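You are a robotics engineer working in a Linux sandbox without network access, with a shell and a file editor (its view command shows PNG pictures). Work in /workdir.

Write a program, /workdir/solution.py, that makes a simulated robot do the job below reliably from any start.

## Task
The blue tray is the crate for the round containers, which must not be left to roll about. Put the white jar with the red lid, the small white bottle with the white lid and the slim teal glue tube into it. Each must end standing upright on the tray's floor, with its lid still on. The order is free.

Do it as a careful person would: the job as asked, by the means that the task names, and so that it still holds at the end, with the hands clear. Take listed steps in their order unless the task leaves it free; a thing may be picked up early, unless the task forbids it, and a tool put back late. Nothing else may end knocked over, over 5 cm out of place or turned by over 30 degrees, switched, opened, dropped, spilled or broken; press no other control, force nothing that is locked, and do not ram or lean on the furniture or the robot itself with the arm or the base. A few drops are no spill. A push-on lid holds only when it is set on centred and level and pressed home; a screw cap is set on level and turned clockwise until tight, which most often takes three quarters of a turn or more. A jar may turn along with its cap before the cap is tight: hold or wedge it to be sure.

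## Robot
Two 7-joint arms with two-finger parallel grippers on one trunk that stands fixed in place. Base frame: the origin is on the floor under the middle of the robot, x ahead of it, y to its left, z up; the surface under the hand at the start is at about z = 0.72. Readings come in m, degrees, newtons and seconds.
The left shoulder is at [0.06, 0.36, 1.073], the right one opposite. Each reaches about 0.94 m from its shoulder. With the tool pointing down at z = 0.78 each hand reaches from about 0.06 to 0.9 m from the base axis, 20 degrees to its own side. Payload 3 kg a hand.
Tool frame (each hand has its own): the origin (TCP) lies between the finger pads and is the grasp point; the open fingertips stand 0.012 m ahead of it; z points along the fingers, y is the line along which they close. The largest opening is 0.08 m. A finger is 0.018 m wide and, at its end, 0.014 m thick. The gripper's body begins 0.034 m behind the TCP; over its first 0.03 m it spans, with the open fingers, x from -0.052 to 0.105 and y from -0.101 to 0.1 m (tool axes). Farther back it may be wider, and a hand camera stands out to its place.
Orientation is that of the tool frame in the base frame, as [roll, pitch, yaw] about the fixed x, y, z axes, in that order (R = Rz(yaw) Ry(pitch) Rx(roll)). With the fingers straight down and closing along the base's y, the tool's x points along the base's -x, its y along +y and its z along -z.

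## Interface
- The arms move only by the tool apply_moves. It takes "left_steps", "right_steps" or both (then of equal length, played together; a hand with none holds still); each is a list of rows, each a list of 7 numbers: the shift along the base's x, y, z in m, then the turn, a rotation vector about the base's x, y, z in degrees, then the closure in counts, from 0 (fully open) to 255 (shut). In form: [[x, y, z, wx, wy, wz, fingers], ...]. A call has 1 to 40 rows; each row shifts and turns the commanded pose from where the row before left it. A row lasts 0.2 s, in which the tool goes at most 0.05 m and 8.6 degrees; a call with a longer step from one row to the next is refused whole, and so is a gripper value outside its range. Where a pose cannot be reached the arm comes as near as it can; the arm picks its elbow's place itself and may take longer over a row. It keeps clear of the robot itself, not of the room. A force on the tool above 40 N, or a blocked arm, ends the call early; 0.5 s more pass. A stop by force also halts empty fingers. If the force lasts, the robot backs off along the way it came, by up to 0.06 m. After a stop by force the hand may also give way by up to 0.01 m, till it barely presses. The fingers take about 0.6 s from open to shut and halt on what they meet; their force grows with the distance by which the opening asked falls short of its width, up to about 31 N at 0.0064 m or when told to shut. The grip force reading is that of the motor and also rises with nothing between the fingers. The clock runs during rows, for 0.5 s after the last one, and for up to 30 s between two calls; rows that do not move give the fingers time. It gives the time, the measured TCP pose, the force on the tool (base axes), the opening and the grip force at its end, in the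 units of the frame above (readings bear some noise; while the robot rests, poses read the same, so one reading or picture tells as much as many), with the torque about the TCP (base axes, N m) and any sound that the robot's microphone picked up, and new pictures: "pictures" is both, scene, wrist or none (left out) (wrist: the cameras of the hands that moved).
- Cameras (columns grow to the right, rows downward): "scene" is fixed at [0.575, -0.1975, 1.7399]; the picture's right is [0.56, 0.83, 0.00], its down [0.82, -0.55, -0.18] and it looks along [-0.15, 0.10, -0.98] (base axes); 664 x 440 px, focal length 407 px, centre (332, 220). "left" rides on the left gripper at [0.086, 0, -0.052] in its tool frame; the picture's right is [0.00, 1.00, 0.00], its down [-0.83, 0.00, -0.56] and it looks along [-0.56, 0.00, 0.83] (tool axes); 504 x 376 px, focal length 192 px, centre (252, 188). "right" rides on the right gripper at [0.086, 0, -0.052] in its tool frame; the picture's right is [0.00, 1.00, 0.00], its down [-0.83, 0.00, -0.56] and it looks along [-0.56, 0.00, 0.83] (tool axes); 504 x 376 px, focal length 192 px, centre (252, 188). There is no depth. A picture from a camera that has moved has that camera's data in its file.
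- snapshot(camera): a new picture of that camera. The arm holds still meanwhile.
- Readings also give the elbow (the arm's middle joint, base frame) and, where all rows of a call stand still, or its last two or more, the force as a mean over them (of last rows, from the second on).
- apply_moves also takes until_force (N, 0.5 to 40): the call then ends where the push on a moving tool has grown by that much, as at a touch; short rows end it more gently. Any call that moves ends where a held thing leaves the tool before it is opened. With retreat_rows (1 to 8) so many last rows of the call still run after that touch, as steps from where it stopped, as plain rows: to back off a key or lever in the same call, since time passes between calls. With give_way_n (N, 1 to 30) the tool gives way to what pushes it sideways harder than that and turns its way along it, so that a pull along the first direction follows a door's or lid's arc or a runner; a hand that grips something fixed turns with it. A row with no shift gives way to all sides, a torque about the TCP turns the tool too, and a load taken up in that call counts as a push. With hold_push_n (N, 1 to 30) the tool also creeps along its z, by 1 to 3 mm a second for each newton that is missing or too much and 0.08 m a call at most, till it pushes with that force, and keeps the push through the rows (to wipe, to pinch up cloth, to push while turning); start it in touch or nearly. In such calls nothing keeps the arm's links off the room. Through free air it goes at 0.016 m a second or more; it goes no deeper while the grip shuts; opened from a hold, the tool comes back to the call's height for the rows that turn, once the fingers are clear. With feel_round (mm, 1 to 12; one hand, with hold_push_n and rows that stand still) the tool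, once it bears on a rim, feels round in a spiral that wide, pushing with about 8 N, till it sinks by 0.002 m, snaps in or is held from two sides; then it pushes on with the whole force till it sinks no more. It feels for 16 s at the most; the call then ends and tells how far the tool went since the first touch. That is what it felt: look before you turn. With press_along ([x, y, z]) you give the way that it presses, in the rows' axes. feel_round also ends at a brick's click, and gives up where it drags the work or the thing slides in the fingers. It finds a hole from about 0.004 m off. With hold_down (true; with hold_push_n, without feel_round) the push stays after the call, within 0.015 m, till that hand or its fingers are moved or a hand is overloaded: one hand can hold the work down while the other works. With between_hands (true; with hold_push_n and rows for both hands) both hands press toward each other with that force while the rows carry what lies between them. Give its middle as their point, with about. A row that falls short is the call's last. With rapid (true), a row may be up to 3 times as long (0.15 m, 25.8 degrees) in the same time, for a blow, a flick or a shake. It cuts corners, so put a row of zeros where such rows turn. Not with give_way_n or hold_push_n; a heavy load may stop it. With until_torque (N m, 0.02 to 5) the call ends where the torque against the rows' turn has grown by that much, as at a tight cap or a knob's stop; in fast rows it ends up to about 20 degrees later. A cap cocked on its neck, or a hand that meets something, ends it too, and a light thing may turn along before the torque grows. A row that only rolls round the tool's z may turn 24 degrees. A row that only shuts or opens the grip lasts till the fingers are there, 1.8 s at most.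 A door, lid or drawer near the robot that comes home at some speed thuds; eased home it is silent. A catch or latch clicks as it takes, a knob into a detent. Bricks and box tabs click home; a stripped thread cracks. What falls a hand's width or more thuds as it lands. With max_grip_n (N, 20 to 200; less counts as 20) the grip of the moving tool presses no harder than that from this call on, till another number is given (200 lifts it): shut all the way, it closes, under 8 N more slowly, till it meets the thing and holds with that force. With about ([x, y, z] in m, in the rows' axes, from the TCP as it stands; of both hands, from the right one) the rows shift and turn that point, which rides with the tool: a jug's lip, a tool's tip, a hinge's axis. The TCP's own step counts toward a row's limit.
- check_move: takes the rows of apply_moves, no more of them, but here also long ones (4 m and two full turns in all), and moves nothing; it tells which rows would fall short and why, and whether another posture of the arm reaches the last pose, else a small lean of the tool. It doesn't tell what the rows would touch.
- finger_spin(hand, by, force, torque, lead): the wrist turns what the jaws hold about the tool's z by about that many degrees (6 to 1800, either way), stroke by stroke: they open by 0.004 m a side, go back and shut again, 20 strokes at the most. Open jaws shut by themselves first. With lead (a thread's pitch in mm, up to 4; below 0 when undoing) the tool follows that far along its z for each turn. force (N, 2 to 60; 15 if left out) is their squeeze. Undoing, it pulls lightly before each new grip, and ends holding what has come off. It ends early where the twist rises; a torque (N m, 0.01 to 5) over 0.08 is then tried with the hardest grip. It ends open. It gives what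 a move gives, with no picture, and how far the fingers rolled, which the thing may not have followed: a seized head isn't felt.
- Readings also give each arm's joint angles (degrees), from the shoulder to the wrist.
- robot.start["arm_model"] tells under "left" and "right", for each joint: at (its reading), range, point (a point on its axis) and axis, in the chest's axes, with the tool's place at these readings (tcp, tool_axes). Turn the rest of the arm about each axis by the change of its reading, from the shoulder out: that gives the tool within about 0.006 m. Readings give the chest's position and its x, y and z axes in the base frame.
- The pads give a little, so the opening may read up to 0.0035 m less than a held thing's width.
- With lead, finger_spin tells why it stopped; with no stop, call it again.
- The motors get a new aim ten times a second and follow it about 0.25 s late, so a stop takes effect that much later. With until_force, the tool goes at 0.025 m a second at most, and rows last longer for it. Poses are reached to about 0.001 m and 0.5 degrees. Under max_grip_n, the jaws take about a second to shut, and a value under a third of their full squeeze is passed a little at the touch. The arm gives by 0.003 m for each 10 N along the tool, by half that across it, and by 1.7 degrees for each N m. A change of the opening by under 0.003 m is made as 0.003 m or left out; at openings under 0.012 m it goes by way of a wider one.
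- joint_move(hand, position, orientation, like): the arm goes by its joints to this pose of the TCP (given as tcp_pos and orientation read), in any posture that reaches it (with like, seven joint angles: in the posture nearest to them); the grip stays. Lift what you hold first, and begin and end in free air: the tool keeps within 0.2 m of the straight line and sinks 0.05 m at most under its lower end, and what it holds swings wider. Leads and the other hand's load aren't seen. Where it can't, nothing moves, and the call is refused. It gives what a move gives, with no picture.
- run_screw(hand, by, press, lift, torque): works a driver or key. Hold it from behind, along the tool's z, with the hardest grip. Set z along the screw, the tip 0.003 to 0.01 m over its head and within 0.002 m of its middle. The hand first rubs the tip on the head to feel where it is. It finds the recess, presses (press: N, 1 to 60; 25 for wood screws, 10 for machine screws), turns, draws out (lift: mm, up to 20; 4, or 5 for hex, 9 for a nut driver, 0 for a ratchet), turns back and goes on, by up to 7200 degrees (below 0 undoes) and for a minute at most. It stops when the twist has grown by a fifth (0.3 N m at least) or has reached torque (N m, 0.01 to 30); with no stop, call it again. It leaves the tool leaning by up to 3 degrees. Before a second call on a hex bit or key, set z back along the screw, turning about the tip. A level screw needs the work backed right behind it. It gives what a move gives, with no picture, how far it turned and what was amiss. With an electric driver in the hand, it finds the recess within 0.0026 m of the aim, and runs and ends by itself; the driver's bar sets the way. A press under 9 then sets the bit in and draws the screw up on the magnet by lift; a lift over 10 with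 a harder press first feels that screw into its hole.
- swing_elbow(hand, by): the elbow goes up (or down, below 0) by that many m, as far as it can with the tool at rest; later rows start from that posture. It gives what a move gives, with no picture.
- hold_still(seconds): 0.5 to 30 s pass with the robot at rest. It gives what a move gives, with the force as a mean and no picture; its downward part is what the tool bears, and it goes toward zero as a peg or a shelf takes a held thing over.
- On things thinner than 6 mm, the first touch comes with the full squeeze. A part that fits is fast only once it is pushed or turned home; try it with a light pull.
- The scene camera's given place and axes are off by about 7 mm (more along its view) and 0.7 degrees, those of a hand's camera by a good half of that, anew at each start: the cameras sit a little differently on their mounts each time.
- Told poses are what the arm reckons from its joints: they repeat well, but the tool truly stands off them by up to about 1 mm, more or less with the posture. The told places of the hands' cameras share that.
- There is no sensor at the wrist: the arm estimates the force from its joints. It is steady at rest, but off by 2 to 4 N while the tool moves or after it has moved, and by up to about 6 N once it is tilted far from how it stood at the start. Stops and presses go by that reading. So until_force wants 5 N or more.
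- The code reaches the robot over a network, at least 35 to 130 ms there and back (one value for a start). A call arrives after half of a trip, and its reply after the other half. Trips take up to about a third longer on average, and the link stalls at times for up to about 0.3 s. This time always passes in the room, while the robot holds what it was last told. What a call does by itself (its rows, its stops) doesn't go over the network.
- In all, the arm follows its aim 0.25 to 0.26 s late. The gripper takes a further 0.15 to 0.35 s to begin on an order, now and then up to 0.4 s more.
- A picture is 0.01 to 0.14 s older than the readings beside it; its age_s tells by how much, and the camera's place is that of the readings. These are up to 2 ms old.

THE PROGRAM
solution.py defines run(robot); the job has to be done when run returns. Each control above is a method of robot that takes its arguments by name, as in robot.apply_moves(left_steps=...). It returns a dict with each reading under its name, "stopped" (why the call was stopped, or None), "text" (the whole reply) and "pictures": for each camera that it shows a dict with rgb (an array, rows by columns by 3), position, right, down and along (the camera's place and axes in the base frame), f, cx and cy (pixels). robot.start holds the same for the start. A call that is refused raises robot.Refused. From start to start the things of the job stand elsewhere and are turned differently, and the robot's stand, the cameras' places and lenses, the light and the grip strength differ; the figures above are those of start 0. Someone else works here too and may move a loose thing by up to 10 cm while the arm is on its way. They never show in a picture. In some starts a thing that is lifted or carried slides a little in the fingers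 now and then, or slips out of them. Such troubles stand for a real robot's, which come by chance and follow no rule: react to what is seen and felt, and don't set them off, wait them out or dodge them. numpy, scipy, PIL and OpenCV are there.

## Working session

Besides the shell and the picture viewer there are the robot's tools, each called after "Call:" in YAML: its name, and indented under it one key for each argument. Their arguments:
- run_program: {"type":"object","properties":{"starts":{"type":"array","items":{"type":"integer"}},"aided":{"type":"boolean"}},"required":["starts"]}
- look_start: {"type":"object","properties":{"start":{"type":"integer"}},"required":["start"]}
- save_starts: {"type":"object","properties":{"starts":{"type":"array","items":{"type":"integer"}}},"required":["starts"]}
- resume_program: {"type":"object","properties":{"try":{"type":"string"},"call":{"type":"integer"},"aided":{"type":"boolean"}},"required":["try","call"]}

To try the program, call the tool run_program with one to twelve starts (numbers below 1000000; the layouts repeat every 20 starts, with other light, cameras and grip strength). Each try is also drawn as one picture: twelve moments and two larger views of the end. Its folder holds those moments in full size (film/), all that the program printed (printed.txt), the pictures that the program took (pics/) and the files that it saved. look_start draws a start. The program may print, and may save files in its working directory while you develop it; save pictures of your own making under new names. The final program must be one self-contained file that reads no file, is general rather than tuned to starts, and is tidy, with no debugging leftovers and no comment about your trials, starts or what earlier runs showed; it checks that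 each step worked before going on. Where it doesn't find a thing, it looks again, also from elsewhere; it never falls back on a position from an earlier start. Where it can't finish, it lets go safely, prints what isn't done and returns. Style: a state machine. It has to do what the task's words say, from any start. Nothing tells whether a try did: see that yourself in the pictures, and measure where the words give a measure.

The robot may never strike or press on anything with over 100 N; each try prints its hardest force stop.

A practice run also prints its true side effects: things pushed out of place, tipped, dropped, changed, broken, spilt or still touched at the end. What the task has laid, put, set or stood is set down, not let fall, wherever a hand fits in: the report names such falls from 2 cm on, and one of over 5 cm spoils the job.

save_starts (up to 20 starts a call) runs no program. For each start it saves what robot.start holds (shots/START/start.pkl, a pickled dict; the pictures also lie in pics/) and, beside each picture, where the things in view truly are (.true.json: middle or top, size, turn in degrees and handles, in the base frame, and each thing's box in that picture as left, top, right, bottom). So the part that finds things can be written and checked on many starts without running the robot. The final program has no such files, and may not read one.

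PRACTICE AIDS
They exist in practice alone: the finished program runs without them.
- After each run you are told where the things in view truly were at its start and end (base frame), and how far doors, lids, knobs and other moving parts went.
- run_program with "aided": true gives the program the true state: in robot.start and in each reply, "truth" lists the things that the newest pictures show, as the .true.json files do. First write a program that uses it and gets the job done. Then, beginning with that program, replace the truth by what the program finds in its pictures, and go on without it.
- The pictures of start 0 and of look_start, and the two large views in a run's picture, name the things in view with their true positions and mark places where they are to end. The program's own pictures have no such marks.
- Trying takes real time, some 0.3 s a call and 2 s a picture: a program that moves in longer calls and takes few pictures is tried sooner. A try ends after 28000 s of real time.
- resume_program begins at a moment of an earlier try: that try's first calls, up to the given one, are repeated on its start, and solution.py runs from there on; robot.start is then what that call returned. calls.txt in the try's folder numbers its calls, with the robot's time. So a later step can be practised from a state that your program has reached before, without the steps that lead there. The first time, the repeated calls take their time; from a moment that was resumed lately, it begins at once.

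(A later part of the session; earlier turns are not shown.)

```bash
cd /workdir && sed -n 541,1050p solution.py
```

```text
    else:
        ways = [(easiest + twist, -np.pi / 4, [Pose(low, RIGHTING_YAW, np.pi / 4), again])
                for twist in (0, -0.8, 0.8, -1.6, 1.6)]
    openings = min(FULL_OPENING, 2 * kind.radius + 0.03), kind.narrow_opening
    shifts = np.zeros(3), 0.004 * UP, 0.004 * UP - 0.3 * kind.height * thing.axis
    for yaw, tilt, poses in ways:
        twist = twist_at(thing.middle, yaw)
        for shift, opening in itertools.product(shifts[:1] if tilt else shifts, openings):
            grasp = Pose(thing.grip_point + shift, easiest + twist, tilt)
            if abs(twist) < WRIST_LIMIT and min(hand_room(grasp, opening, each) for each in obstacles) > 0:
                yield grasp, opening, poses
                break


def bench_spots(kind, poses, tray, bench, others, views):
    """Bare places on the bench with room for that kind and for the hand at poses over it, best first."""
    grid = np.dstack(np.meshgrid(np.arange(0.07, 0.28, 0.02), np.arange(0.08, 0.45, 0.02))).reshape(-1, 2)
    spots, obstacles = bench.place(grid), others + [tray]
    rooms = [hand_room(pose.shifted(spots), FULL_OPENING, each) - 0.01 for pose in poses for each in obstacles]
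    rooms += [plan_distance(centres, spots[:, None]).min(axis=-1) - radius - kind.height / 2 - 0.02
              for centres, radius in (each.balls() for each in obstacles)]
    rooms += [-tray.room(spots), plan_distance(spots, SHOULDER) - NEAREST - 0.01]
    surroundings = bench.place(np.maximum(grid[:, None] + 0.11 * CIRCLE, 0.012))
    sums = np.array([sum(view.sums(ring) for view in views) for ring in surroundings])
    bare = sums[:, BENCH] / (sums[:, SEEN] + 100)
    usable = ((np.min(rooms, axis=0) > 0) & (bare > 0.85 * bare.max())
              & (np.abs(twist_at(spots, RIGHTING_YAW)) < WRIST_LIMIT - 0.2))
    return spots[usable][np.argsort((risk(rooms) - 3 * bare)[usable])]


def spot_rooms(thing, yaw, tray, bench, others):
    """The clearances that matter in standing a container in the tray with the hand at that yaw."""
    kind = thing.kind
    pose = Pose(thing.at(kind.grip), yaw)
    far_side = np.sort(tray.place(CORNERS * TRAY_RIM, RIM_Z)[:, 0])[2:].mean()
    palm_front = thing.foot[..., 0] + 0.052 * np.abs(np.cos(yaw)) + 0.101 * np.abs(np.sin(yaw))
    rooms = [tray.room(thing.foot) - kind.radius,
             bench.room(thing.foot) - 0.005,    # an overhanging tray must not be pressed on
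             REACH + 0.01 - plan_distance(thing.foot, SHOULDER),
             far_side + 0.02 - palm_front]      # what stands beyond the tray is not mapped
    rooms += [hand_room(pose, kind.narrow_opening, obstacle) for obstacle in [tray] + others]
    rooms += [plan_distance(other.balls()[0], thing.foot[..., None, :]).min(axis=-1)
              - kind.radius - other.kind.radius for other in others]
    return rooms


def plan_spots(kinds, tray, bench, things):
    """Spots for standing the kinds in the tray in that order: (cost, room, the first spot)."""
    def spots(values):
        for kind, (u, v, twist) in zip(kinds, np.split(values, len(kinds))):
            foot = tray.place(np.stack([u, v], axis=-1) * (TRAY_FLOOR - kind.radius), FLOOR_Z)
            yield Container(kind, foot, UP), bearing(foot) + twist * WRIST_RANGE

    def rooms(values):
        layout = dict(things)
        for thing, yaw in spots(values):
            layout.pop(thing.kind, None)
            yield from spot_rooms(thing, yaw, tray, bench, list(layout.values()))
            layout[thing.kind] = thing

    def cost(values):
        return risk(rooms(values)) + sum(0.03 * yaw ** 2 for _, yaw in spots(values))

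    result = differential_evolution(cost, [(-1, 1)] * 3 * len(kinds), maxiter=120, tol=0.02, seed=0,
                                    polish=False, updating='deferred', vectorized=True)
    first, yaw = next(spots(result.x))
    return result.fun, min(rooms(result.x)), Pose(first.foot, yaw)


# ---------------------------------------------------------------- moving

class Interrupted(Exception):
    """A move did not end as it should."""


class Arm:
    """The right arm, moved along straight lines."""

    def __init__(self, robot):
        self.robot, self.reply, self.closure = robot, robot.start, 0

    @property
    def pose(self):
        return Pose.of(*tool_pose(self.reply))

    @property
    def gap(self):
        return self.reply['right_finger_gap']

    def rows(self, target, step, hand='right'):
        tcp, tool = tool_pose(self.reply, hand)
        start = Pose.of(tcp, tool)
        turn = np.array([target.yaw - start.yaw, target.tilt - start.tilt])
        count = int(max(np.linalg.norm(target.tcp - tcp) / step, np.linalg.norm(turn) / np.radians(7))) + 1
        rows = []
        for share in np.arange(1, count + 1) / count:
            before, tool = tool, Pose(tcp, *((start.yaw, start.tilt) + share * turn)).tool
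            twist = Rotation.from_matrix(tool @ before.T).as_rotvec(degrees=True)
            rows.append([*map(float, (target.tcp - tcp) / count), *map(float, twist), self.closure])
        return rows

    def play(self, rows, **options):
        """Plays the rows and tells why they were stopped, if they were."""
        for first in range(0, len(rows), 40):
            self.reply = self.robot.apply_moves(right_steps=rows[first:first + 40], **options)
            if self.reply['stopped']:
                return self.reply['stopped']
        return None

    def park_left(self):
        self.reply = self.robot.apply_moves(left_steps=self.rows(Pose(np.array(LEFT_REST)), 0.04, 'left'))

    def move(self, target, step=0.04, within=0.004):
        """Goes to the target through free air, and corrects once if it ends farther off than within."""
        for _ in range(2):
            stopped = self.play(self.rows(target, step))
            if stopped:
                raise Interrupted(stopped)
            miss = np.linalg.norm(self.pose.tcp - target.tcp)
            if miss < within:
                return
        if miss > 2 * within + 0.002:
            raise Interrupted('the arm fell short')

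    def unwind(self):
        """Brings the joints back to their easy posture, from which they drift over many moves."""
        with suppress(self.robot.Refused):
            self.reply = self.robot.joint_move(hand='right', position=self.reply['right_tcp_pos'],
                                               orientation=self.reply['right_orientation'], like=EASY_JOINTS)

    def reaches(self, target):
        return 'fall short' not in self.robot.check_move(right_steps=self.rows(target, 0.1))['text']

    def rise(self, z=TRAVEL_Z, step=0.025):
        if self.pose.tcp[2] < z - 0.005:
            self.move(self.pose.at_height(z), step, within=0.01)

    def feel(self, target, step):
        """Creeps to the target and tells whether something stopped it on the way."""
        return bool(self.play(self.rows(target, step), until_force=6))

    def set_opening(self, opening):
        self.closure = int(round(255 * (1 - opening / FULL_OPENING)))
        self.play([[0.0] * 6 + [self.closure]] * 2)

    def picture(self):
        self.play([[0.0] * 6 + [self.closure]], pictures='wrist')
        return self.reply


# ---------------------------------------------------------------- the job

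class State(Enum):
    PREPARE = auto()
    SURVEY = auto()
    PLAN = auto()
    APPROACH = auto()
    GRASP = auto()
    LIFT = auto()
    CARRY = auto()
    SET_DOWN = auto()
    RELEASE = auto()
    RECOVER = auto()
    PUT_BACK = auto()
    FINISH = auto()
    ENDED = auto()


@dataclass
class Move:
    """One container's way from where it is to a spot."""
    kind: Kind
    grasp: Pose
    opening: float
    spot: Pose           # the point that is to bear it, and the tool's yaw and tilt there
    later: tuple = ()    # the kinds that still need room in the tray after it


class Job:
    """The state machine: each state is the method of that name, which returns the next state."""

    def __init__(self, robot):
        self.robot, self.arm = robot, Arm(robot)
        self.bench_tint, self.mount_error = 0.0, np.zeros(3)
        self.bench, self.tray, self.bench_views = None, None, []
        self.things = {}    # where the latest survey saw each kind
        self.move = None
        self.hold = None    # the held container as it was gripped, in tool axes
        self.slide = 0.0    # how far it has slid down since
        self.upset = set()  # the kinds that have fallen, and so may stand on their lids
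        self.tries, self.misses = Counter(), Counter()
        self.surveys = self.troubles = 0

    def run(self):
        state = State.PREPARE
        while state is not State.ENDED and self.troubles < 2 * MOST_TROUBLES:
            try:
                state = getattr(self, state.name.lower())()
            except (Interrupted, self.robot.Refused) as trouble:
                print(f'{state.name.lower()} was interrupted: {trouble}')
                self.troubles += 1
                state = State.RECOVER
        for kind in self.waiting():
            print(f'Not done: the {kind.name} was not seen standing in the tray.')
        if not self.waiting():
            print('Done: all three containers stand in the tray.')

    # ---- what the states share

    def look(self, pose=None):
        if pose:
            self.arm.move(pose, within=0.02)
        return View(self.arm.picture(), self.bench_tint, self.mount_error)

    def others(self, *kinds):
        return [thing for kind, thing in self.things.items() if kind not in kinds]

    def waiting(self):
        return [kind for kind in KINDS if kind not in self.things or not self.tray.holds(self.things[kind])]

    def find(self, views, kind, region):
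        ends_differ = kind.lid_weight > 0 or views[-1].tcp[2] < TRAVEL_Z    # by colour, or by shape from close by
        return find_container(views, kind, self.bench, self.tray, region, ends_differ and kind in self.upset)

    def identify(self, views, sightings, region=(SHOULDER, REACH + 0.15)):
        """Enters each container that the views show better than so far, as (match, container)."""
        for kind in KINDS:
            if self.hold and kind is self.hold.kind:
                continue
            match, thing = self.find(views, kind, region)
            if match > sightings.get(kind, (FOUND,))[0]:
                sightings[kind] = match, thing
            if kind in sightings:
                for view in views:
                    view.hide(sightings[kind][1].shell(grow=0.002))
        self.things = {kind: thing for kind, (_, thing) in sightings.items()}

    def held(self, pose=None):
        """The held container with the tool at that pose, or where it is."""
        pose = pose or self.arm.pose
        return self.hold.moved(pose.tcp - self.slide * UP, pose.tool)

    def gripping(self):
        return self.hold is not None and self.arm.gap > self.hold.kind.radius

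    def check_hold(self, pose=None):
        """Measures how far the container has slid in the fingers, and gives the view of the rest."""
        view = self.look(pose)
        if not self.gripping():
            raise Interrupted(f'the {self.hold.kind.name} has left the fingers')
        match, slide = find_slide(view, self.hold.moved(view.tcp, view.tool))
        if match > FOUND / 2:
            self.slide = slide
        view.hide(self.held().shell(grow=0.003))
        return view

    def over_spot(self, z):
        """The pose that has the held container over its spot with its lowest point at z."""
        spot = self.move.spot
        thing = self.held(spot)
        return spot.shifted(at_height(spot.tcp - thing.middle, z - thing.bottom))

    def carrying_height(self):
        """A height for the held container that clears the rim and all that stands near its way."""
        move = self.move
        way = np.linspace(self.held().middle, move.spot.tcp, 50)
        swept = 0.4 if abs(move.spot.tilt - move.grasp.tilt) > 0.1 else move.kind.radius + 0.045
        tops = [other.shell()[:, 2].max() for other in self.others(move.kind)
                if plan_distance(way, other.middle).min() < swept + other.kind.radius]
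        return max([RIM_Z] + tops) + 0.035

    def spot_as_planned(self, view):
        """Whether the view from over the spot shows the tray unmoved and nothing on the spot."""
        for other in self.others(self.move.kind):
            view.hide(other.shell(grow=0.004))
        floor = view.sums(self.move.spot.tcp + at_height(CIRCLE * (self.move.kind.radius + 0.004), 0))
        return tray_is_there(view, self.tray) and floor[BLUE] >= 0.6 * floor[SEEN]

    def plan_fallen(self, kind):
        """A move that brings a fallen container nearer to standing upright, if there is one."""
        self.upset.add(kind)
        others = self.others(kind)
        ways = [way for way in fallen_moves(self.things[kind], others + [self.tray]) if self.arm.reaches(way[0])]
        if not ways:
            return self.plan_clearing(self.things[kind])
        ways = ways[self.misses[kind] % len(ways):]
        for grasp, opening, poses in (way for way in ways if way[0].tilt == ways[0][0].tilt):
            for point in bench_spots(kind, poses, self.tray, self.bench, others, self.bench_views)[:15]:
                if all(self.arm.reaches(pose.shifted(point)) for pose in poses):
                    return Move(kind, grasp, opening, Pose(point, poses[0].yaw, poses[0].tilt))
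        return None

    def plan_clearing(self, fallen):
        """A move that takes a standing container out of the way to a fallen one, if one is in it."""
        for blocked, opening, _ in fallen_moves(fallen, [self.tray]):
            for thing in self.others(fallen.kind):
                if thing.upright and hand_room(blocked, opening, thing) <= 0 and self.arm.reaches(blocked):
                    return self.plan_shifting(thing, fallen.middle)
        return None

    def plan_shifting(self, thing, away_from, tilt=0.0):
        """A move that stands a container elsewhere on the bench, if there is one."""
        others = self.others(thing.kind)
        _, room, grasp = plan_grasp(thing, others + [self.tray], tilt)
        poses = [Pose(thing.kind.grip * UP, 0.0, tilt)]
        for point in bench_spots(thing.kind, poses, self.tray, self.bench, others, self.bench_views):
            if room > LEAST_ROOM and plan_distance(point, away_from) > 0.18:
                return Move(thing.kind, grasp, FULL_OPENING, Pose(point, 0.0, tilt))
        return None

    def plan_standing(self, kinds):
        """The first move of the order and the spots that leave the hand most room, if there is one."""
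        plans = []
        for order in itertools.permutations(kinds):
            grasps = [plan_grasp(self.things[kind], self.others(*order[:count]) + [self.tray])
                      for count, kind in enumerate(order, 1)]
            cost, room, spot = plan_spots(order, self.tray, self.bench, self.things)
            if min(room, grasps[0][1]) > LEAST_ROOM:
                move = Move(order[0], grasps[0][2], FULL_OPENING, spot, order[1:])
                plans.append((-cost - sum(grasp[0] for grasp in grasps), move))
        return best_of(plans)[1]

    # ---- the states

    def prepare(self):
        """Clears the left arm away, calibrates the hand camera and finds the bench and the tray."""
        self.arm.park_left()
        views = []
        for y in (0.08, -0.04, 0.02, -0.10):
            views.append(self.look(Pose(np.array([0.44, y, 1.0]), 0.0, np.radians(30))))
            error = find_mount_error(views) if len(views) > 1 else None
            if error is not None:
                self.mount_error = self.mount_error + error
                break
        self.bench_tint = find_bench_tint(views)
        views = [View(view.reply, self.bench_tint, self.mount_error) for view in views]
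        for place in LOOKOUTS:
            views.append(self.look(Pose(np.array(place))))
            self.bench = find_bench(views)
            match, tray = find_tray(views[-1:], self.bench)
            if match > FOUND:
                self.tray = tray
                return State.SURVEY
        print('The blue tray was not found.')
        return State.FINISH

    def survey(self):
        """Finds everything afresh, from pairs of views: over the tray first, then over the bench."""
        self.surveys += 1
        self.things, self.bench_views = {}, []
        self.arm.rise(TRAVEL_Z + 0.07)
        outward = self.tray.centre - (0.04, 0) - SHOULDER
        middle = SHOULDER + outward * min(1, 0.69 / np.linalg.norm(outward))
        places = [at_height(middle + (0, side), TRAVEL_Z + 0.07) for side in (0.05, -0.05)] + list(LOOKOUTS)
        sightings, best_tray, views = {}, (FOUND, None), []
        for place in places:
            views.append((self.check_hold if self.hold else self.look)(Pose(np.array(place))))
            if len(views) > 1:
                self.identify(views[-2:], sightings)
                best_tray = best_of([best_tray, find_tray(views[-2:], self.bench)])
                self.tray = best_tray[1] or self.tray
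            if best_tray[1] and not self.waiting():
                return State.FINISH
            if best_tray[1] and len(views) >= 4 and len(sightings) + bool(self.hold) == len(KINDS):
                break
        self.bench_views = views[2:]
        for view in self.bench_views:
            view.hide(self.tray.shell(grow=0.004))
        if not self.hold:
            self.arm.unwind()
        return State.PLAN if best_tray[1] and self.surveys < MOST_SURVEYS else State.FINISH

    def plan(self):
        """Chooses the next move, or a new spot for the container that is already in the hand."""
        if self.hold:
            order = (self.move.kind,) + self.move.later
            _, room, self.move.spot = plan_spots(order, self.tray, self.bench, self.things)
            for_tray = self.held(Pose(np.zeros(3))).upright
            return State.CARRY if for_tray and room > LEAST_ROOM else State.PUT_BACK
        kinds = [kind for kind in self.waiting() if kind in self.things and self.tries[kind] < MOST_TRIES]
        fallen = [kind for kind in kinds if not self.things[kind].upright]
        close = [kind for kind in kinds
                 if kind not in fallen and plan_distance(self.things[kind].foot, SHOULDER) < NEAREST]
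        ready = [kind for kind in kinds if kind not in fallen + close]
        moves = itertools.chain((self.plan_fallen(kind) for kind in fallen),
                                (self.plan_shifting(self.things[kind], SHOULDER, CLOSE_TILT) for kind in close),
                                (self.plan_standing(some) for count in range(len(ready), 0, -1)
                                 for some in itertools.combinations(ready, count)))
        self.move = next(filter(None, moves), None)
        if not self.move:
            return State.FINISH
        self.tries[self.move.kind] += 1
        return State.APPROACH

    def approach(self):
        """Comes over the container and makes sure from two heights that all is as planned."""
        move, planned = self.move, self.things[self.move.kind]
        above = Pose(move.grasp.tcp, move.grasp.yaw, max(move.grasp.tilt, 0))
        views = [self.look(above.at_height(TRAVEL_Z + 0.02))]
        if self.find(views, move.kind, (planned.middle, 0.04))[0] < 0.8 * FOUND:
            return State.SURVEY
        views.append(self.look(above.shifted(0.065 * UP)))
        self.identify(views, {each.kind: (FOUND, each) for each in self.others(move.kind)}, (planned.middle, 0.15))
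        if move.kind not in self.things:
            return State.SURVEY
        thing = self.things[move.kind]
        if plan_distance(thing.middle, planned.middle) > 0.02 or thing.axis @ planned.axis < 0.85:
            return State.PLAN
        swing = np.arcsin(np.cross(planned.axis, thing.axis)[2])
        shift = thing.grip_point - planned.grip_point
        move.grasp = Pose(move.grasp.tcp + shift, move.grasp.yaw + swing, move.grasp.tilt)
        room = min(hand_room(move.grasp, move.opening, each) for each in self.others(move.kind) + [self.tray])
        return State.GRASP if room > 0 else State.PLAN

    def grasp(self):
        """Feels its way down round the container, looks once more, and shuts the fingers."""
        move, thing = self.move, self.things[self.move.kind]
        self.misses[move.kind] += 1
        self.arm.set_opening(move.opening)
        self.arm.move(move.grasp.at_height(self.arm.pose.tcp[2]), within=0.0015)
        self.arm.feel(move.grasp, 0.005)
        if self.arm.pose.tcp[2] > move.grasp.tcp[2] + 0.004:
            raise Interrupted(f'the hand did not get down round the {move.kind.name}')
        if thing.upright and not stands_there(self.look(), thing):
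            raise Interrupted(f'the {move.kind.name} is not between the fingers')
        self.arm.set_opening(0)
        if abs(self.arm.gap - 2 * move.kind.radius) > 0.006:
            self.arm.set_opening(move.opening)
            raise Interrupted(f'the grip is not as wide as the {move.kind.name}')
        self.misses[move.kind] -= 1
        move.grasp = self.arm.pose
        centred = np.diag([1, 0, 1]) @ move.grasp.tool.T
        self.hold, self.slide = thing.moved(-centred @ move.grasp.tcp, centred), 0.0
        del self.things[move.kind]
        return State.LIFT

    def lift(self):
        """Lifts the container to carrying height, making up for any slide in the fingers."""
        for _ in range(3):
            self.arm.move(self.arm.pose.shifted(UP * (self.carrying_height() - self.held().bottom)), 0.02)
            self.check_hold()
            if self.held().bottom > self.carrying_height() - 0.006:
                break
        return State.CARRY

    def carry(self):
        """Brings it over its spot, and makes sure that it is still held and the spot still free."""
        self.arm.move(self.over_spot(max(self.carrying_height(), self.held().bottom)), 0.03)
        view = self.check_hold()
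        in_tray = self.tray.room(self.move.spot.tcp) > 0
        return State.SURVEY if in_tray and not self.spot_as_planned(view) else State.SET_DOWN

    def set_down(self):
        """Lowers it till it touches, which has to be at the height of what is to bear it."""
        z = self.move.spot.tcp[2]
        self.arm.move(self.over_spot(self.held().bottom), within=0.0015)
        if not (self.arm.feel(self.over_spot(z + 0.008), 0.005)
                or self.arm.feel(self.over_spot(z - 0.035), 0.002)):
            raise Interrupted('nothing was felt under the container')
        if not self.gripping() or self.held().bottom > z + 0.006:
            self.check_hold()
        if self.held().bottom > z + 0.014:
            raise Interrupted('the container touched down too high')
        return State.RELEASE

    def release(self):
        """Opens just enough, and draws the fingers off along their length."""
        self.arm.set_opening(self.hold.kind.narrow_opening)
        self.hold = None
        self.arm.move(self.arm.pose.shifted(-0.045 * self.arm.pose.tool[:, 2]), 0.01)
        self.arm.rise()
        self.arm.set_opening(FULL_OPENING)
        return State.SURVEY

    def recover(self):
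        """Gets clear after a trouble, and starts again from what is then seen."""
        if self.hold:
            self.arm.set_opening(0)    # lets the fingers settle, so that their gap tells
            if not self.gripping():
                self.upset.add(self.hold.kind)
                self.hold = None
        if not self.hold:
            self.arm.rise()
            self.arm.set_opening(FULL_OPENING)
        if self.troubles >= MOST_TROUBLES:
            return State.FINISH
        return State.SURVEY if self.tray else State.PREPARE

    def put_back(self):
        """Sets the held container down again where it was taken from."""
        self.arm.rise(TRAVEL_Z + 0.07)
        self.arm.move(self.move.grasp.at_height(self.arm.pose.tcp[2]))
        if not self.arm.feel(self.move.grasp.shifted(-0.01 * UP), 0.003):
            raise Interrupted('nothing was felt under the container')
        return State.RELEASE

    def finish(self):
        """Leaves the hands empty and clear of everything."""
        if self.hold:
            return State.PUT_BACK
        self.arm.rise(TRAVEL_Z + 0.07)
        self.arm.move(Pose(np.array(RIGHT_REST)), within=0.02)
        return State.ENDED


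def run(robot):
    Job(robot).run()
```

View /workdir/runs/037_start134/film.png

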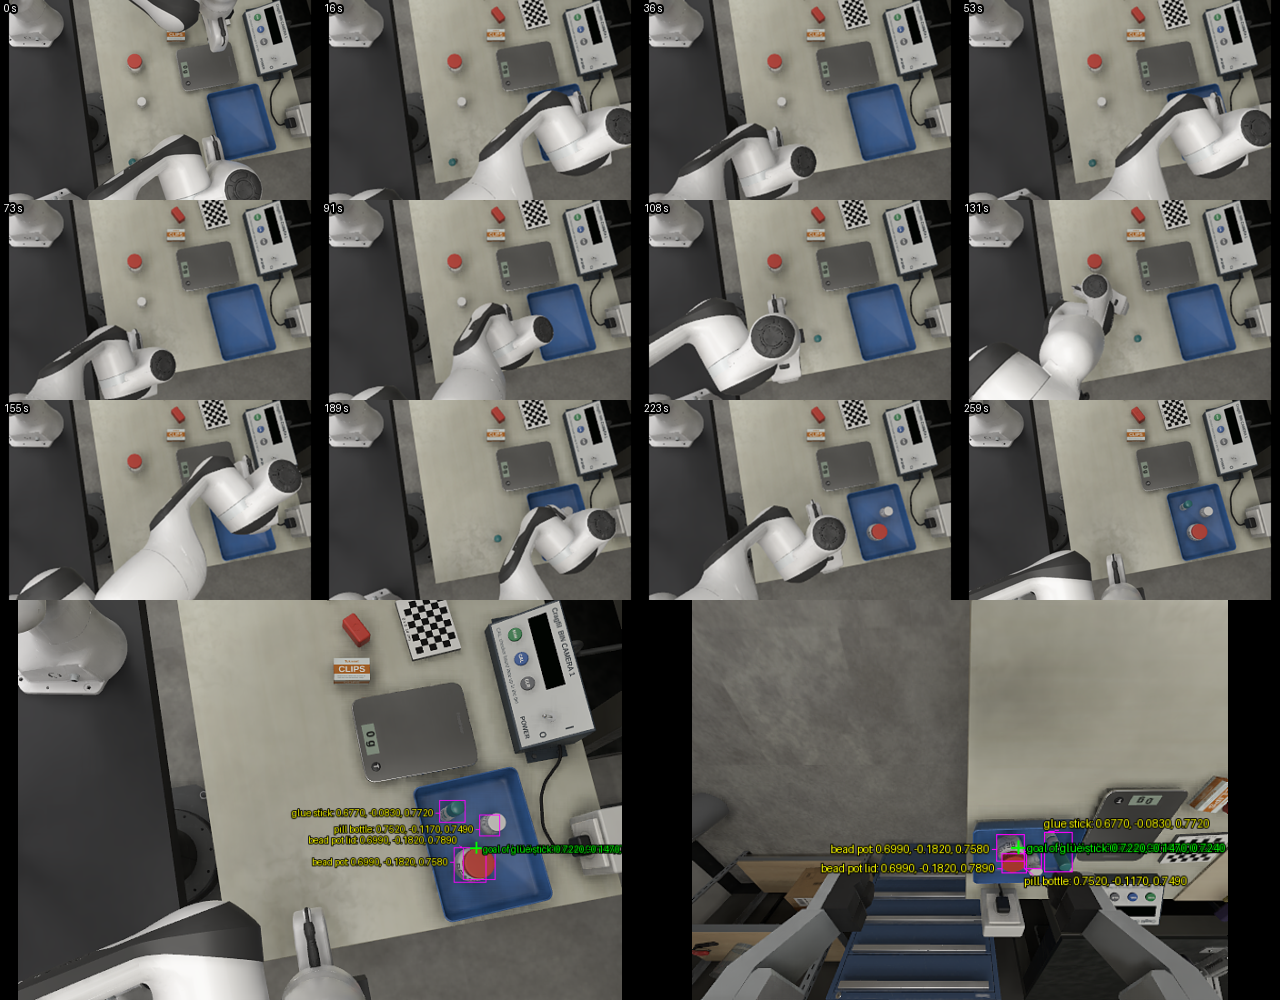

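```bash
cd /workdir && for d in runs/037_start*; do echo "== $d"; cat $d/printed.txt; done
```

```text
== runs/037_start133
Done: all three containers stand in the tray.
== runs/037_start134
lift was interrupted: the glue tube has left the fingers
Done: all three containers stand in the tray.
== runs/037_start135
Done: all three containers stand in the tray.
== runs/037_start136
Done: all three containers stand in the tray.
== runs/037_start137
Done: all three containers stand in the tray.
== runs/037_start138
Done: all three containers stand in the tray.
== runs/037_start139
Done: all three containers stand in the tray.
== runs/037_start140
Done: all three containers stand in the tray.
== runs/037_start141
Done: all three containers stand in the tray.
== runs/037_start142
Done: all three containers stand in the tray.
```

Call:
run_program:
  starts: [143,144,145,146,147,148,149,150,151,152]
  aided: false

```text
start 143: the program ran to its end; ended at 180 s after 106 calls; force stops 0; side effects: none; picture: runs/038_start143/film.png
truly, at the start (base frame, m): bead pot middle [0.481, 0.087, 0.754], turned -90.0 degrees; sorting tray top [0.805, -0.244, 0.724], turned -88.0 degrees; pill bottle middle [0.481, -0.063, 0.745], turned -90.0 degrees; glue stick middle [0.577, -0.118, 0.768], turned -13.0 degrees; bead pot lid middle [0.481, 0.087, 0.785], turned -90.0 degrees; pill bottle lid middle [0.481, -0.063, 0.767], turned -90.0 degrees; kitchen scale tare button middle [0.664, -0.02, 0.739], slid to -0.0 (shut 0.0, open 0.002); clip box middle [0.655, 0.178, 0.733], turned -10.0 degrees; long toy block middle [0.68, 0.26, 0.735], turned -65.0 degrees; kitchen scale middle [0.75, 0.035, 0.729], turned -90.0 degrees; sorting tray middle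 [0.805, -0.244, 0.74], turned -88.0 degrees
truly, at the end (base frame, m): bead pot middle [0.837, -0.242, 0.758], turned -94.0 degrees; sorting tray top [0.805, -0.244, 0.724], turned -88.0 degrees; pill bottle middle [0.736, -0.253, 0.749], turned -67.0 degrees; glue stick middle [0.726, -0.192, 0.772], turned -53.0 degrees; pill bottle lid middle [0.736, -0.253, 0.771], turned -67.0 degrees
truly, parts that move: kitchen scale tare button slides from 0 (shut) to 2 (open) mm: -0 at the start, -0 to -0 on the way, -0 at the end; CLR button slides from 0 (shut) to 2 (open) mm: -0 at the start, -0 to -0 on the way, -0 at the end; CAL button slides from 0 (shut) to 2 (open) mm: -0 at the start, -0 to -0 on the way, -0 at the end; console power switch turns from -22 (shut) to 22 (open) degrees: -22 at the start, -22 to -22 on the way, -22 at the end; SCAN button slides from 0 (shut) to 2 (open) mm: -0 at the start, -0 to -0 on the way, -0 at the end
Done: all three containers stand in the tray.

start 144: the program ran to its end; ended at 174 s after 102 calls; force stops 0; side effects: none; picture: runs/038_start144/film.png
truly, at the start (base frame, m): bead pot middle [0.431, 0.137, 0.754], turned -90.0 degrees; sorting tray top [0.591, -0.176, 0.724], turned 171.0 degrees; pill bottle middle [0.431, -0.013, 0.745], turned -90.0 degrees; glue stick middle [0.405, 0.033, 0.768], turned -85.0 degrees; sorting tray middle [0.591, -0.176, 0.74], turned 171.0 degrees; kitchen scale middle [0.7, 0.085, 0.729], turned -90.0 degrees; kitchen scale tare button middle [0.614, 0.03, 0.739], slid to -0.0 (shut 0.0, open 0.002); clip box middle [0.605, 0.228, 0.733], turned -10.0 degrees; bead pot lid middle [0.431, 0.137, 0.785], turned -90.0 degrees; long toy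 block middle [0.63, 0.31, 0.735], turned -65.0 degrees; CLR button middle [0.922, 0.13, 0.771], slid to -0.0 (shut 0.0, open 0.002); CAL button middle [0.922, 0.18, 0.771], slid to -0.0 (shut 0.0, open 0.002); checker board middle [0.775, 0.3, 0.725], turned -86.0 degrees; SCAN button middle [0.922, 0.23, 0.771], slid to -0.0 (shut 0.0, open 0.002); pill bottle lid middle [0.431, -0.013, 0.767], turned -90.0 degrees
truly, at the end (base frame, m): bead pot middle [0.577, -0.23, 0.758], turned -3.0 degrees; sorting tray top [0.591, -0.176, 0.724], turned 170.0 degrees; pill bottle middle [0.547, -0.143, 0.749], turned -83.0 degrees; glue stick middle [0.631, -0.127, 0.772], turned 177.0 degrees; bead pot lid middle [0.577, -0.23, 0.789], turned -3.0 degrees; pill bottle lid middle [0.547, -0.143, 0.771], turned -83.0 degrees; sorting tray middle [0.591, -0.176, 0.74], turned 170.0 degrees
truly, parts that move: kitchen scale tare button slides from 0 (shut) to 2 (open) mm: -0 at the start, -0 to -0 on the way, -0 at the end; CLR button slides from 0 (shut) to 2 (open) mm: -0 at the start, -0 to -0 on the way, -0 at the end; CAL button slides from 0 (shut) to 2 (open) mm: -0 at the start, -0 to -0 on the way, -0 at the end; SCAN button slides from 0 (shut) to 2 (open) mm: -0 at the start, -0 to -0 on the way, -0 at the end; console power switch turns from -22 (shut) to 22 (open) degrees: -22 at the start, -22 to -22 on the way, -22 at the end
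Done: all three containers stand in the tray.

start 145: the program ran to its end; ended at 366 s after 206 calls; force stops 0; side effects: none; picture: runs/038_start145/film.png
truly, at the start (base frame, m): bead pot middle [0.431, 0.137, 0.754], turned -90.0 degrees; sorting tray top [0.786, -0.153, 0.724], turned 175.0 degrees; pill bottle middle [0.431, -0.013, 0.745], turned -90.0 degrees; glue stick middle [0.348, -0.135, 0.768], turned 120.0 degrees; clip box middle [0.605, 0.228, 0.733], turned -10.0 degrees; bead pot lid middle [0.431, 0.137, 0.785], turned -90.0 degrees; kitchen scale middle [0.7, 0.085, 0.729], turned -90.0 degrees; kitchen scale tare button middle [0.614, 0.03, 0.739], slid to -0.0 (shut 0.0, open 0.002); long toy block middle [0.63, 0.31, 0.735], turned -65.0 degrees; checker board middle [0.775, 0.3, 0.725], turned -86.0 degrees; pill bottle lid middle [0.431, -0.013, 0.767], turned -90.0 degrees; CAL button middle [0.922, 0.18, 0.771], slid to -0.0 (shut 0.0, open 0.002); CLR button middle [0.922, 0.13, 0.771], slid to -0.0 (shut 0.0, open 0.002); SCAN button middle [0.922, 0.23, 0.771], slid to -0.0 (shut 0.0, open 0.002); console power switch middle [0.931, 0.055, 0.792], turned to -22.0 degrees (shut -22.0, open 22.0); sorting tray middle [0.786, -0.153, 0.74], turned 175.0 degrees
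truly, at the end (base frame, m): bead pot middle [0.756, -0.201, 0.758], turned -54.0 degrees; sorting tray top [0.786, -0.153, 0.724], turned 175.0 degrees; pill bottle middle [0.8, -0.13, 0.749], turned -130.0 degrees; glue stick middle [0.75, -0.083, 0.772], turned -128.0 degrees
truly, parts that move: kitchen scale tare button slides from 0 (shut) to 2 (open) mm: -0 at the start, -0 to -0 on the way, -0 at the end; CAL button slides from 0 (shut) to 2 (open) mm: -0 at the start, -0 to -0 on the way, -0 at the end; CLR button slides from 0 (shut) to 2 (open) mm: -0 at the start, -0 to -0 on the way, -0 at the end; SCAN button slides from 0 (shut) to 2 (open) mm: -0 at the start, -0 to -0 on the way, -0 at the end; console power switch turns from -22 (shut) to 22 (open) degrees: -22 at the start, -22 to -22 on the way, -22 at the end
carry was interrupted: stopped in row 7 (right hand): the held thing left the tool; the commanded pose is now the measured one
Done: all three containers stand in the tray.

start 146: the program ran to its end; ended at 177 s after 102 calls; force stops 0; side effects: none; picture: runs/038_start146/film.png
truly, at the start (base frame, m): bead pot middle [0.481, 0.137, 0.754], turned -90.0 degrees; sorting tray top [0.769, -0.175, 0.724], turned -73.0 degrees; pill bottle middle [0.481, -0.013, 0.745], turned -90.0 degrees; glue stick middle [0.448, -0.248, 0.768], turned 66.0 degrees; bead pot lid middle [0.481, 0.137, 0.785], turned -90.0 degrees; pill bottle lid middle [0.481, -0.013, 0.767], turned -90.0 degrees; clip box middle [0.655, 0.228, 0.733], turned -10.0 degrees; kitchen scale tare button middle [0.664, 0.03, 0.739], slid to -0.0 (shut 0.0, open 0.002); long toy block middle [0.68, 0.31, 0.735], turned -65.0 degrees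; kitchen scale middle [0.75, 0.085, 0.729], turned -90.0 degrees; sorting tray middle [0.769, -0.175, 0.74], turned -73.0 degrees; checker board middle [0.825, 0.3, 0.725], turned -86.0 degrees
truly, at the end (base frame, m): bead pot middle [0.812, -0.157, 0.758], turned -91.0 degrees; sorting tray top [0.769, -0.175, 0.724], turned -73.0 degrees; pill bottle middle [0.699, -0.191, 0.749], turned -73.0 degrees; glue stick middle [0.761, -0.211, 0.772], turned 82.0 degrees; pill bottle lid middle [0.699, -0.191, 0.771], turned -73.0 degrees
truly, parts that move: kitchen scale tare button slides from 0 (shut) to 2 (open) mm: -0 at the start, -0 to -0 on the way, -0 at the end; CLR button slides from 0 (shut) to 2 (open) mm: -0 at the start, -0 to -0 on the way, -0 at the end; CAL button slides from 0 (shut) to 2 (open) mm: -0 at the start, -0 to -0 on the way, -0 at the end; console power switch turns from -22 (shut) to 22 (open) degrees: -22 at the start, -22 to -22 on the way, -22 at the end; SCAN button slides from 0 (shut) to 2 (open) mm: -0 at the start, -0 to -0 on the way, -0 at the end
Done: all three containers stand in the tray.

start 147: the program ran to its end; ended at 180 s after 102 calls; force stops 0; side effects: none; picture: runs/038_start147/film.png
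truly, at the start (base frame, m): bead pot middle [0.481, 0.187, 0.754], turned -90.0 degrees; sorting tray top [0.805, -0.129, 0.724], turned -95.0 degrees; pill bottle middle [0.481, 0.037, 0.745], turned -90.0 degrees; glue stick middle [0.386, -0.167, 0.768], turned -124.0 degrees; bead pot lid middle [0.481, 0.187, 0.785], turned -90.0 degrees; clip box middle [0.655, 0.278, 0.733], turned -10.0 degrees; pill bottle lid middle [0.481, 0.037, 0.767], turned -90.0 degrees; kitchen scale tare button middle [0.664, 0.08, 0.739], slid to -0.0 (shut 0.0, open 0.002); long toy block middle [0.68, 0.36, 0.735], turned -65.0 degrees; kitchen scale middle [0.75, 0.135, 0.729], turned -90.0 degrees; sorting tray middle [0.805, -0.129, 0.74], turned -95.0 degrees; checker board middle [0.825, 0.35, 0.725], turned -86.0 degrees
truly, at the end (base frame, m): bead pot middle [0.801, -0.159, 0.758], turned -3.0 degrees; sorting tray top [0.805, -0.129, 0.724], turned -95.0 degrees; pill bottle middle [0.779, -0.084, 0.749], turned -73.0 degrees; glue stick middle [0.724, -0.15, 0.772], turned -127.0 degrees
truly, parts that move: kitchen scale tare button slides from 0 (shut) to 2 (open) mm: -0 at the start, -0 to -0 on the way, -0 at the end; console power switch turns from -22 (shut) to 22 (open) degrees: -22 at the start, -22 to -22 on the way, -22 at the end; CLR button slides from 0 (shut) to 2 (open) mm: -0 at the start, -0 to -0 on the way, -0 at the end; CAL button slides from 0 (shut) to 2 (open) mm: -0 at the start, -0 to -0 on the way, -0 at the end; SCAN button slides from 0 (shut) to 2 (open) mm: -0 at the start, -0 to -0 on the way, -0 at the end
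Done: all three containers stand in the tray.

start 148: the program ran to its end; ended at 175 s after 102 calls; force stops 0; side effects: none; picture: runs/038_start148/film.png
truly, at the start (base frame, m): bead pot middle [0.431, 0.087, 0.754], turned -90.0 degrees; sorting tray top [0.685, -0.205, 0.724], turned -89.0 degrees; pill bottle middle [0.431, -0.063, 0.745], turned -90.0 degrees; glue stick middle [0.384, -0.045, 0.768], turned 158.0 degrees; bead pot lid middle [0.431, 0.087, 0.785], turned -90.0 degrees; pill bottle lid middle [0.431, -0.063, 0.767], turned -90.0 degrees; kitchen scale tare button middle [0.614, -0.02, 0.739], slid to -0.0 (shut 0.0, open 0.002); clip box middle [0.605, 0.178, 0.733], turned -10.0 degrees; sorting tray middle [0.685, -0.205, 0.74], turned -89.0 degrees; kitchen scale middle [0.7, 0.035, 0.729], turned -90.0 degrees; long toy block middle [0.63, 0.26, 0.735], turned -65.0 degrees; checker board middle [0.775, 0.25, 0.725], turned -86.0 degrees
truly, at the end (base frame, m): bead pot middle [0.741, -0.211, 0.758], turned -71.0 degrees; sorting tray top [0.685, -0.205, 0.724], turned -89.0 degrees; pill bottle middle [0.613, -0.209, 0.749], turned -75.0 degrees; glue stick middle [0.692, -0.157, 0.772], turned 138.0 degrees; pill bottle lid middle [0.613, -0.209, 0.771], turned -75.0 degrees; bead pot lid middle [0.741, -0.211, 0.789], turned -71.0 degrees; sorting tray middle [0.685, -0.205, 0.74], turned -89.0 degrees
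truly, parts that move: kitchen scale tare button slides from 0 (shut) to 2 (open) mm: -0 at the start, -0 to -0 on the way, -0 at the end; CLR button slides from 0 (shut) to 2 (open) mm: -0 at the start, -0 to -0 on the way, -0 at the end; CAL button slides from 0 (shut) to 2 (open) mm: -0 at the start, -0 to -0 on the way, -0 at the end; console power switch turns from -22 (shut) to 22 (open) degrees: -22 at the start, -22 to -22 on the way, -22 at the end; SCAN button slides from 0 (shut) to 2 (open) mm: -0 at the start, -0 to -0 on the way, -0 at the end
Done: all three containers stand in the tray.

start 149: the program ran to its end; ended at 173 s after 102 calls; force stops 0; side effects: none; picture: runs/038_start149/film.png
truly, at the start (base frame, m): bead pot middle [0.431, 0.137, 0.754], turned -90.0 degrees; sorting tray top [0.592, -0.169, 0.724], turned 95.0 degrees; pill bottle middle [0.431, -0.013, 0.745], turned -90.0 degrees; glue stick middle [0.417, -0.066, 0.768], turned 66.0 degrees; bead pot lid middle [0.431, 0.137, 0.785], turned -90.0 degrees; pill bottle lid middle [0.431, -0.013, 0.767], turned -90.0 degrees; clip box middle [0.605, 0.228, 0.733], turned -10.0 degrees; kitchen scale tare button middle [0.614, 0.03, 0.739], slid to -0.0 (shut 0.0, open 0.002); sorting tray middle [0.592, -0.169, 0.74], turned 95.0 degrees; kitchen scale middle [0.7, 0.085, 0.729], turned -90.0 degrees; long toy block middle [0.63, 0.31, 0.735], turned -65.0 degrees; checker board middle [0.775, 0.3, 0.725], turned -86.0 degrees
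truly, at the end (base frame, m): bead pot middle [0.585, -0.189, 0.758], turned -46.0 degrees; sorting tray top [0.592, -0.169, 0.724], turned 95.0 degrees; pill bottle middle [0.513, -0.189, 0.749], turned -161.0 degrees; glue stick middle [0.649, -0.128, 0.772], turned 6.0 degrees; pill bottle lid middle [0.513, -0.189, 0.771], turned -161.0 degrees; bead pot lid middle [0.585, -0.189, 0.789], turned -46.0 degrees; sorting tray middle [0.592, -0.169, 0.74], turned 95.0 degrees
truly, parts that move: kitchen scale tare button slides from 0 (shut) to 2 (open) mm: -0 at the start, -0 to -0 on the way, -0 at the end; CLR button slides from 0 (shut) to 2 (open) mm: -0 at the start, -0 to -0 on the way, -0 at the end; CAL button slides from 0 (shut) to 2 (open) mm: -0 at the start, -0 to -0 on the way, -0 at the end; console power switch turns from -22 (shut) to 22 (open) degrees: -22 at the start, -22 to -22 on the way, -22 at the end
Done: all three containers stand in the tray.

start 150: the program ran to its end; ended at 175 s after 102 calls; force stops 0; side effects: none; picture: runs/038_start150/film.png
truly, at the start (base frame, m): bead pot middle [0.431, 0.137, 0.754], turned -90.0 degrees; sorting tray top [0.596, -0.153, 0.724], turned -172.0 degrees; pill bottle middle [0.431, -0.013, 0.745], turned -90.0 degrees; glue stick middle [0.39, -0.148, 0.768], turned -37.0 degrees; kitchen scale tare button middle [0.614, 0.03, 0.739], slid to -0.0 (shut 0.0, open 0.002); kitchen scale middle [0.7, 0.085, 0.729], turned -90.0 degrees; bead pot lid middle [0.431, 0.137, 0.785], turned -90.0 degrees; clip box middle [0.605, 0.228, 0.733], turned -10.0 degrees; long toy block middle [0.63, 0.31, 0.735], turned -65.0 degrees; pill bottle lid middle [0.431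, -0.013, 0.767], turned -90.0 degrees; sorting tray middle [0.596, -0.153, 0.74], turned -172.0 degrees; checker board middle [0.775, 0.3, 0.725], turned -86.0 degrees; CLR button middle [0.922, 0.13, 0.771], slid to -0.0 (shut 0.0, open 0.002); CAL button middle [0.922, 0.18, 0.771], slid to -0.0 (shut 0.0, open 0.002); SCAN button middle [0.922, 0.23, 0.771], slid to -0.0 (shut 0.0, open 0.002)
truly, at the end (base frame, m): bead pot middle [0.574, -0.112, 0.758], turned -140.0 degrees; sorting tray top [0.596, -0.153, 0.724], turned -172.0 degrees; pill bottle middle [0.628, -0.183, 0.749], turned -82.0 degrees; glue stick middle [0.562, -0.226, 0.772], turned 13.0 degrees; bead pot lid middle [0.574, -0.112, 0.789], turned -140.0 degrees; pill bottle lid middle [0.628, -0.183, 0.771], turned -82.0 degrees; sorting tray middle [0.596, -0.153, 0.74], turned -172.0 degrees
truly, parts that move: kitchen scale tare button slides from 0 (shut) to 2 (open) mm: -0 at the start, -0 to -0 on the way, -0 at the end; CLR button slides from 0 (shut) to 2 (open) mm: -0 at the start, -0 to -0 on the way, -0 at the end; CAL button slides from 0 (shut) to 2 (open) mm: -0 at the start, -0 to -0 on the way, -0 at the end; SCAN button slides from 0 (shut) to 2 (open) mm: -0 at the start, -0 to -0 on the way, -0 at the end
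Done: all three containers stand in the tray.

start 151: the program ran to its end; ended at 180 s after 102 calls; force stops 0; side effects: none; picture: runs/038_start151/film.png
truly, at the start (base frame, m): bead pot middle [0.381, 0.137, 0.754], turned -90.0 degrees; sorting tray top [0.704, -0.193, 0.724], turned 4.0 degrees; pill bottle middle [0.381, -0.013, 0.745], turned -90.0 degrees; glue stick middle [0.377, -0.069, 0.768], turned -168.0 degrees; bead pot lid middle [0.381, 0.137, 0.785], turned -90.0 degrees; clip box middle [0.555, 0.228, 0.733], turned -10.0 degrees; kitchen scale tare button middle [0.564, 0.03, 0.739], slid to -0.0 (shut 0.0, open 0.002); kitchen scale middle [0.65, 0.085, 0.729], turned -90.0 degrees; long toy block middle [0.58, 0.31, 0.735], turned -65.0 degrees; pill bottle lid middle [0.381, -0.013, 0.767], turned -90.0 degrees; checker board middle [0.725, 0.3, 0.725], turned -86.0 degrees; sorting tray middle [0.704, -0.193, 0.74], turned 4.0 degrees; CAL button middle [0.872, 0.18, 0.771], slid to -0.0 (shut 0.0, open 0.002); CLR button middle [0.872, 0.13, 0.771], slid to -0.0 (shut 0.0, open 0.002); SCAN button middle [0.872, 0.23, 0.771], slid to -0.0 (shut 0.0, open 0.002)
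truly, at the end (base frame, m): bead pot middle [0.697, -0.244, 0.758], turned 3.0 degrees; sorting tray top [0.704, -0.193, 0.724], turned 4.0 degrees; pill bottle middle [0.659, -0.167, 0.749], turned -129.0 degrees; glue stick middle [0.744, -0.131, 0.772], turned 129.0 degrees; bead pot lid middle [0.697, -0.244, 0.789], turned 3.0 degrees; pill bottle lid middle [0.659, -0.167, 0.771], turned -129.0 degrees
truly, parts that move: kitchen scale tare button slides from 0 (shut) to 2 (open) mm: -0 at the start, -0 to -0 on the way, -0 at the end; CAL button slides from 0 (shut) to 2 (open) mm: -0 at the start, -0 to -0 on the way, -0 at the end; CLR button slides from 0 (shut) to 2 (open) mm: -0 at the start, -0 to -0 on the way, -0 at the end; SCAN button slides from 0 (shut) to 2 (open) mm: -0 at the start, -0 to -0 on the way, -0 at the end; console power switch turns from -22 (shut) to 22 (open) degrees: -22 at the start, -22 to -22 on the way, -22 at the end
Done: all three containers stand in the tray.

start 152: the program ran to its end; ended at 180 s after 102 calls; force stops 0; side effects: none; picture: runs/038_start152/film.png
truly, at the start (base frame, m): bead pot middle [0.431, 0.137, 0.754], turned -90.0 degrees; sorting tray top [0.735, -0.187, 0.724], turned -175.0 degrees; pill bottle middle [0.431, -0.013, 0.745], turned -90.0 degrees; glue stick middle [0.39, -0.217, 0.768], turned -85.0 degrees; clip box middle [0.605, 0.228, 0.733], turned -10.0 degrees; long toy block middle [0.63, 0.31, 0.735], turned -65.0 degrees; bead pot lid middle [0.431, 0.137, 0.785], turned -90.0 degrees; kitchen scale middle [0.7, 0.085, 0.729], turned -90.0 degrees; kitchen scale tare button middle [0.614, 0.03, 0.739], slid to -0.0 (shut 0.0, open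 0.002); checker board middle [0.775, 0.3, 0.725], turned -86.0 degrees; sorting tray middle [0.735, -0.187, 0.74], turned -175.0 degrees; pill bottle lid middle [0.431, -0.013, 0.767], turned -90.0 degrees; CAL button middle [0.922, 0.18, 0.771], slid to -0.0 (shut 0.0, open 0.002); SCAN button middle [0.922, 0.23, 0.771], slid to -0.0 (shut 0.0, open 0.002); CLR button middle [0.922, 0.13, 0.771], slid to -0.0 (shut 0.0, open 0.002); console power switch middle [0.931, 0.055, 0.792], turned to -22.0 degrees (shut -22.0, open 22.0)
truly, at the end (base frame, m): bead pot middle [0.715, -0.231, 0.758], turned -55.0 degrees; sorting tray top [0.735, -0.187, 0.724], turned -175.0 degrees; pill bottle middle [0.761, -0.158, 0.749], turned -135.0 degrees; glue stick middle [0.689, -0.128, 0.772], turned -133.0 degrees; bead pot lid middle [0.715, -0.231, 0.789], turned -55.0 degrees
truly, parts that move: kitchen scale tare button slides from 0 (shut) to 2 (open) mm: -0 at the start, -0 to -0 on the way, -0 at the end; CAL button slides from 0 (shut) to 2 (open) mm: -0 at the start, -0 to -0 on the way, -0 at the end; SCAN button slides from 0 (shut) to 2 (open) mm: -0 at the start, -0 to -0 on the way, -0 at the end; CLR button slides from 0 (shut) to 2 (open) mm: -0 at the start, -0 to -0 on the way, -0 at the end; console power switch turns from -22 (shut) to 22 (open) degrees: -22 at the start, -22 to -22 on the way, -22 at the end
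Done: all three containers stand in the tray.
```

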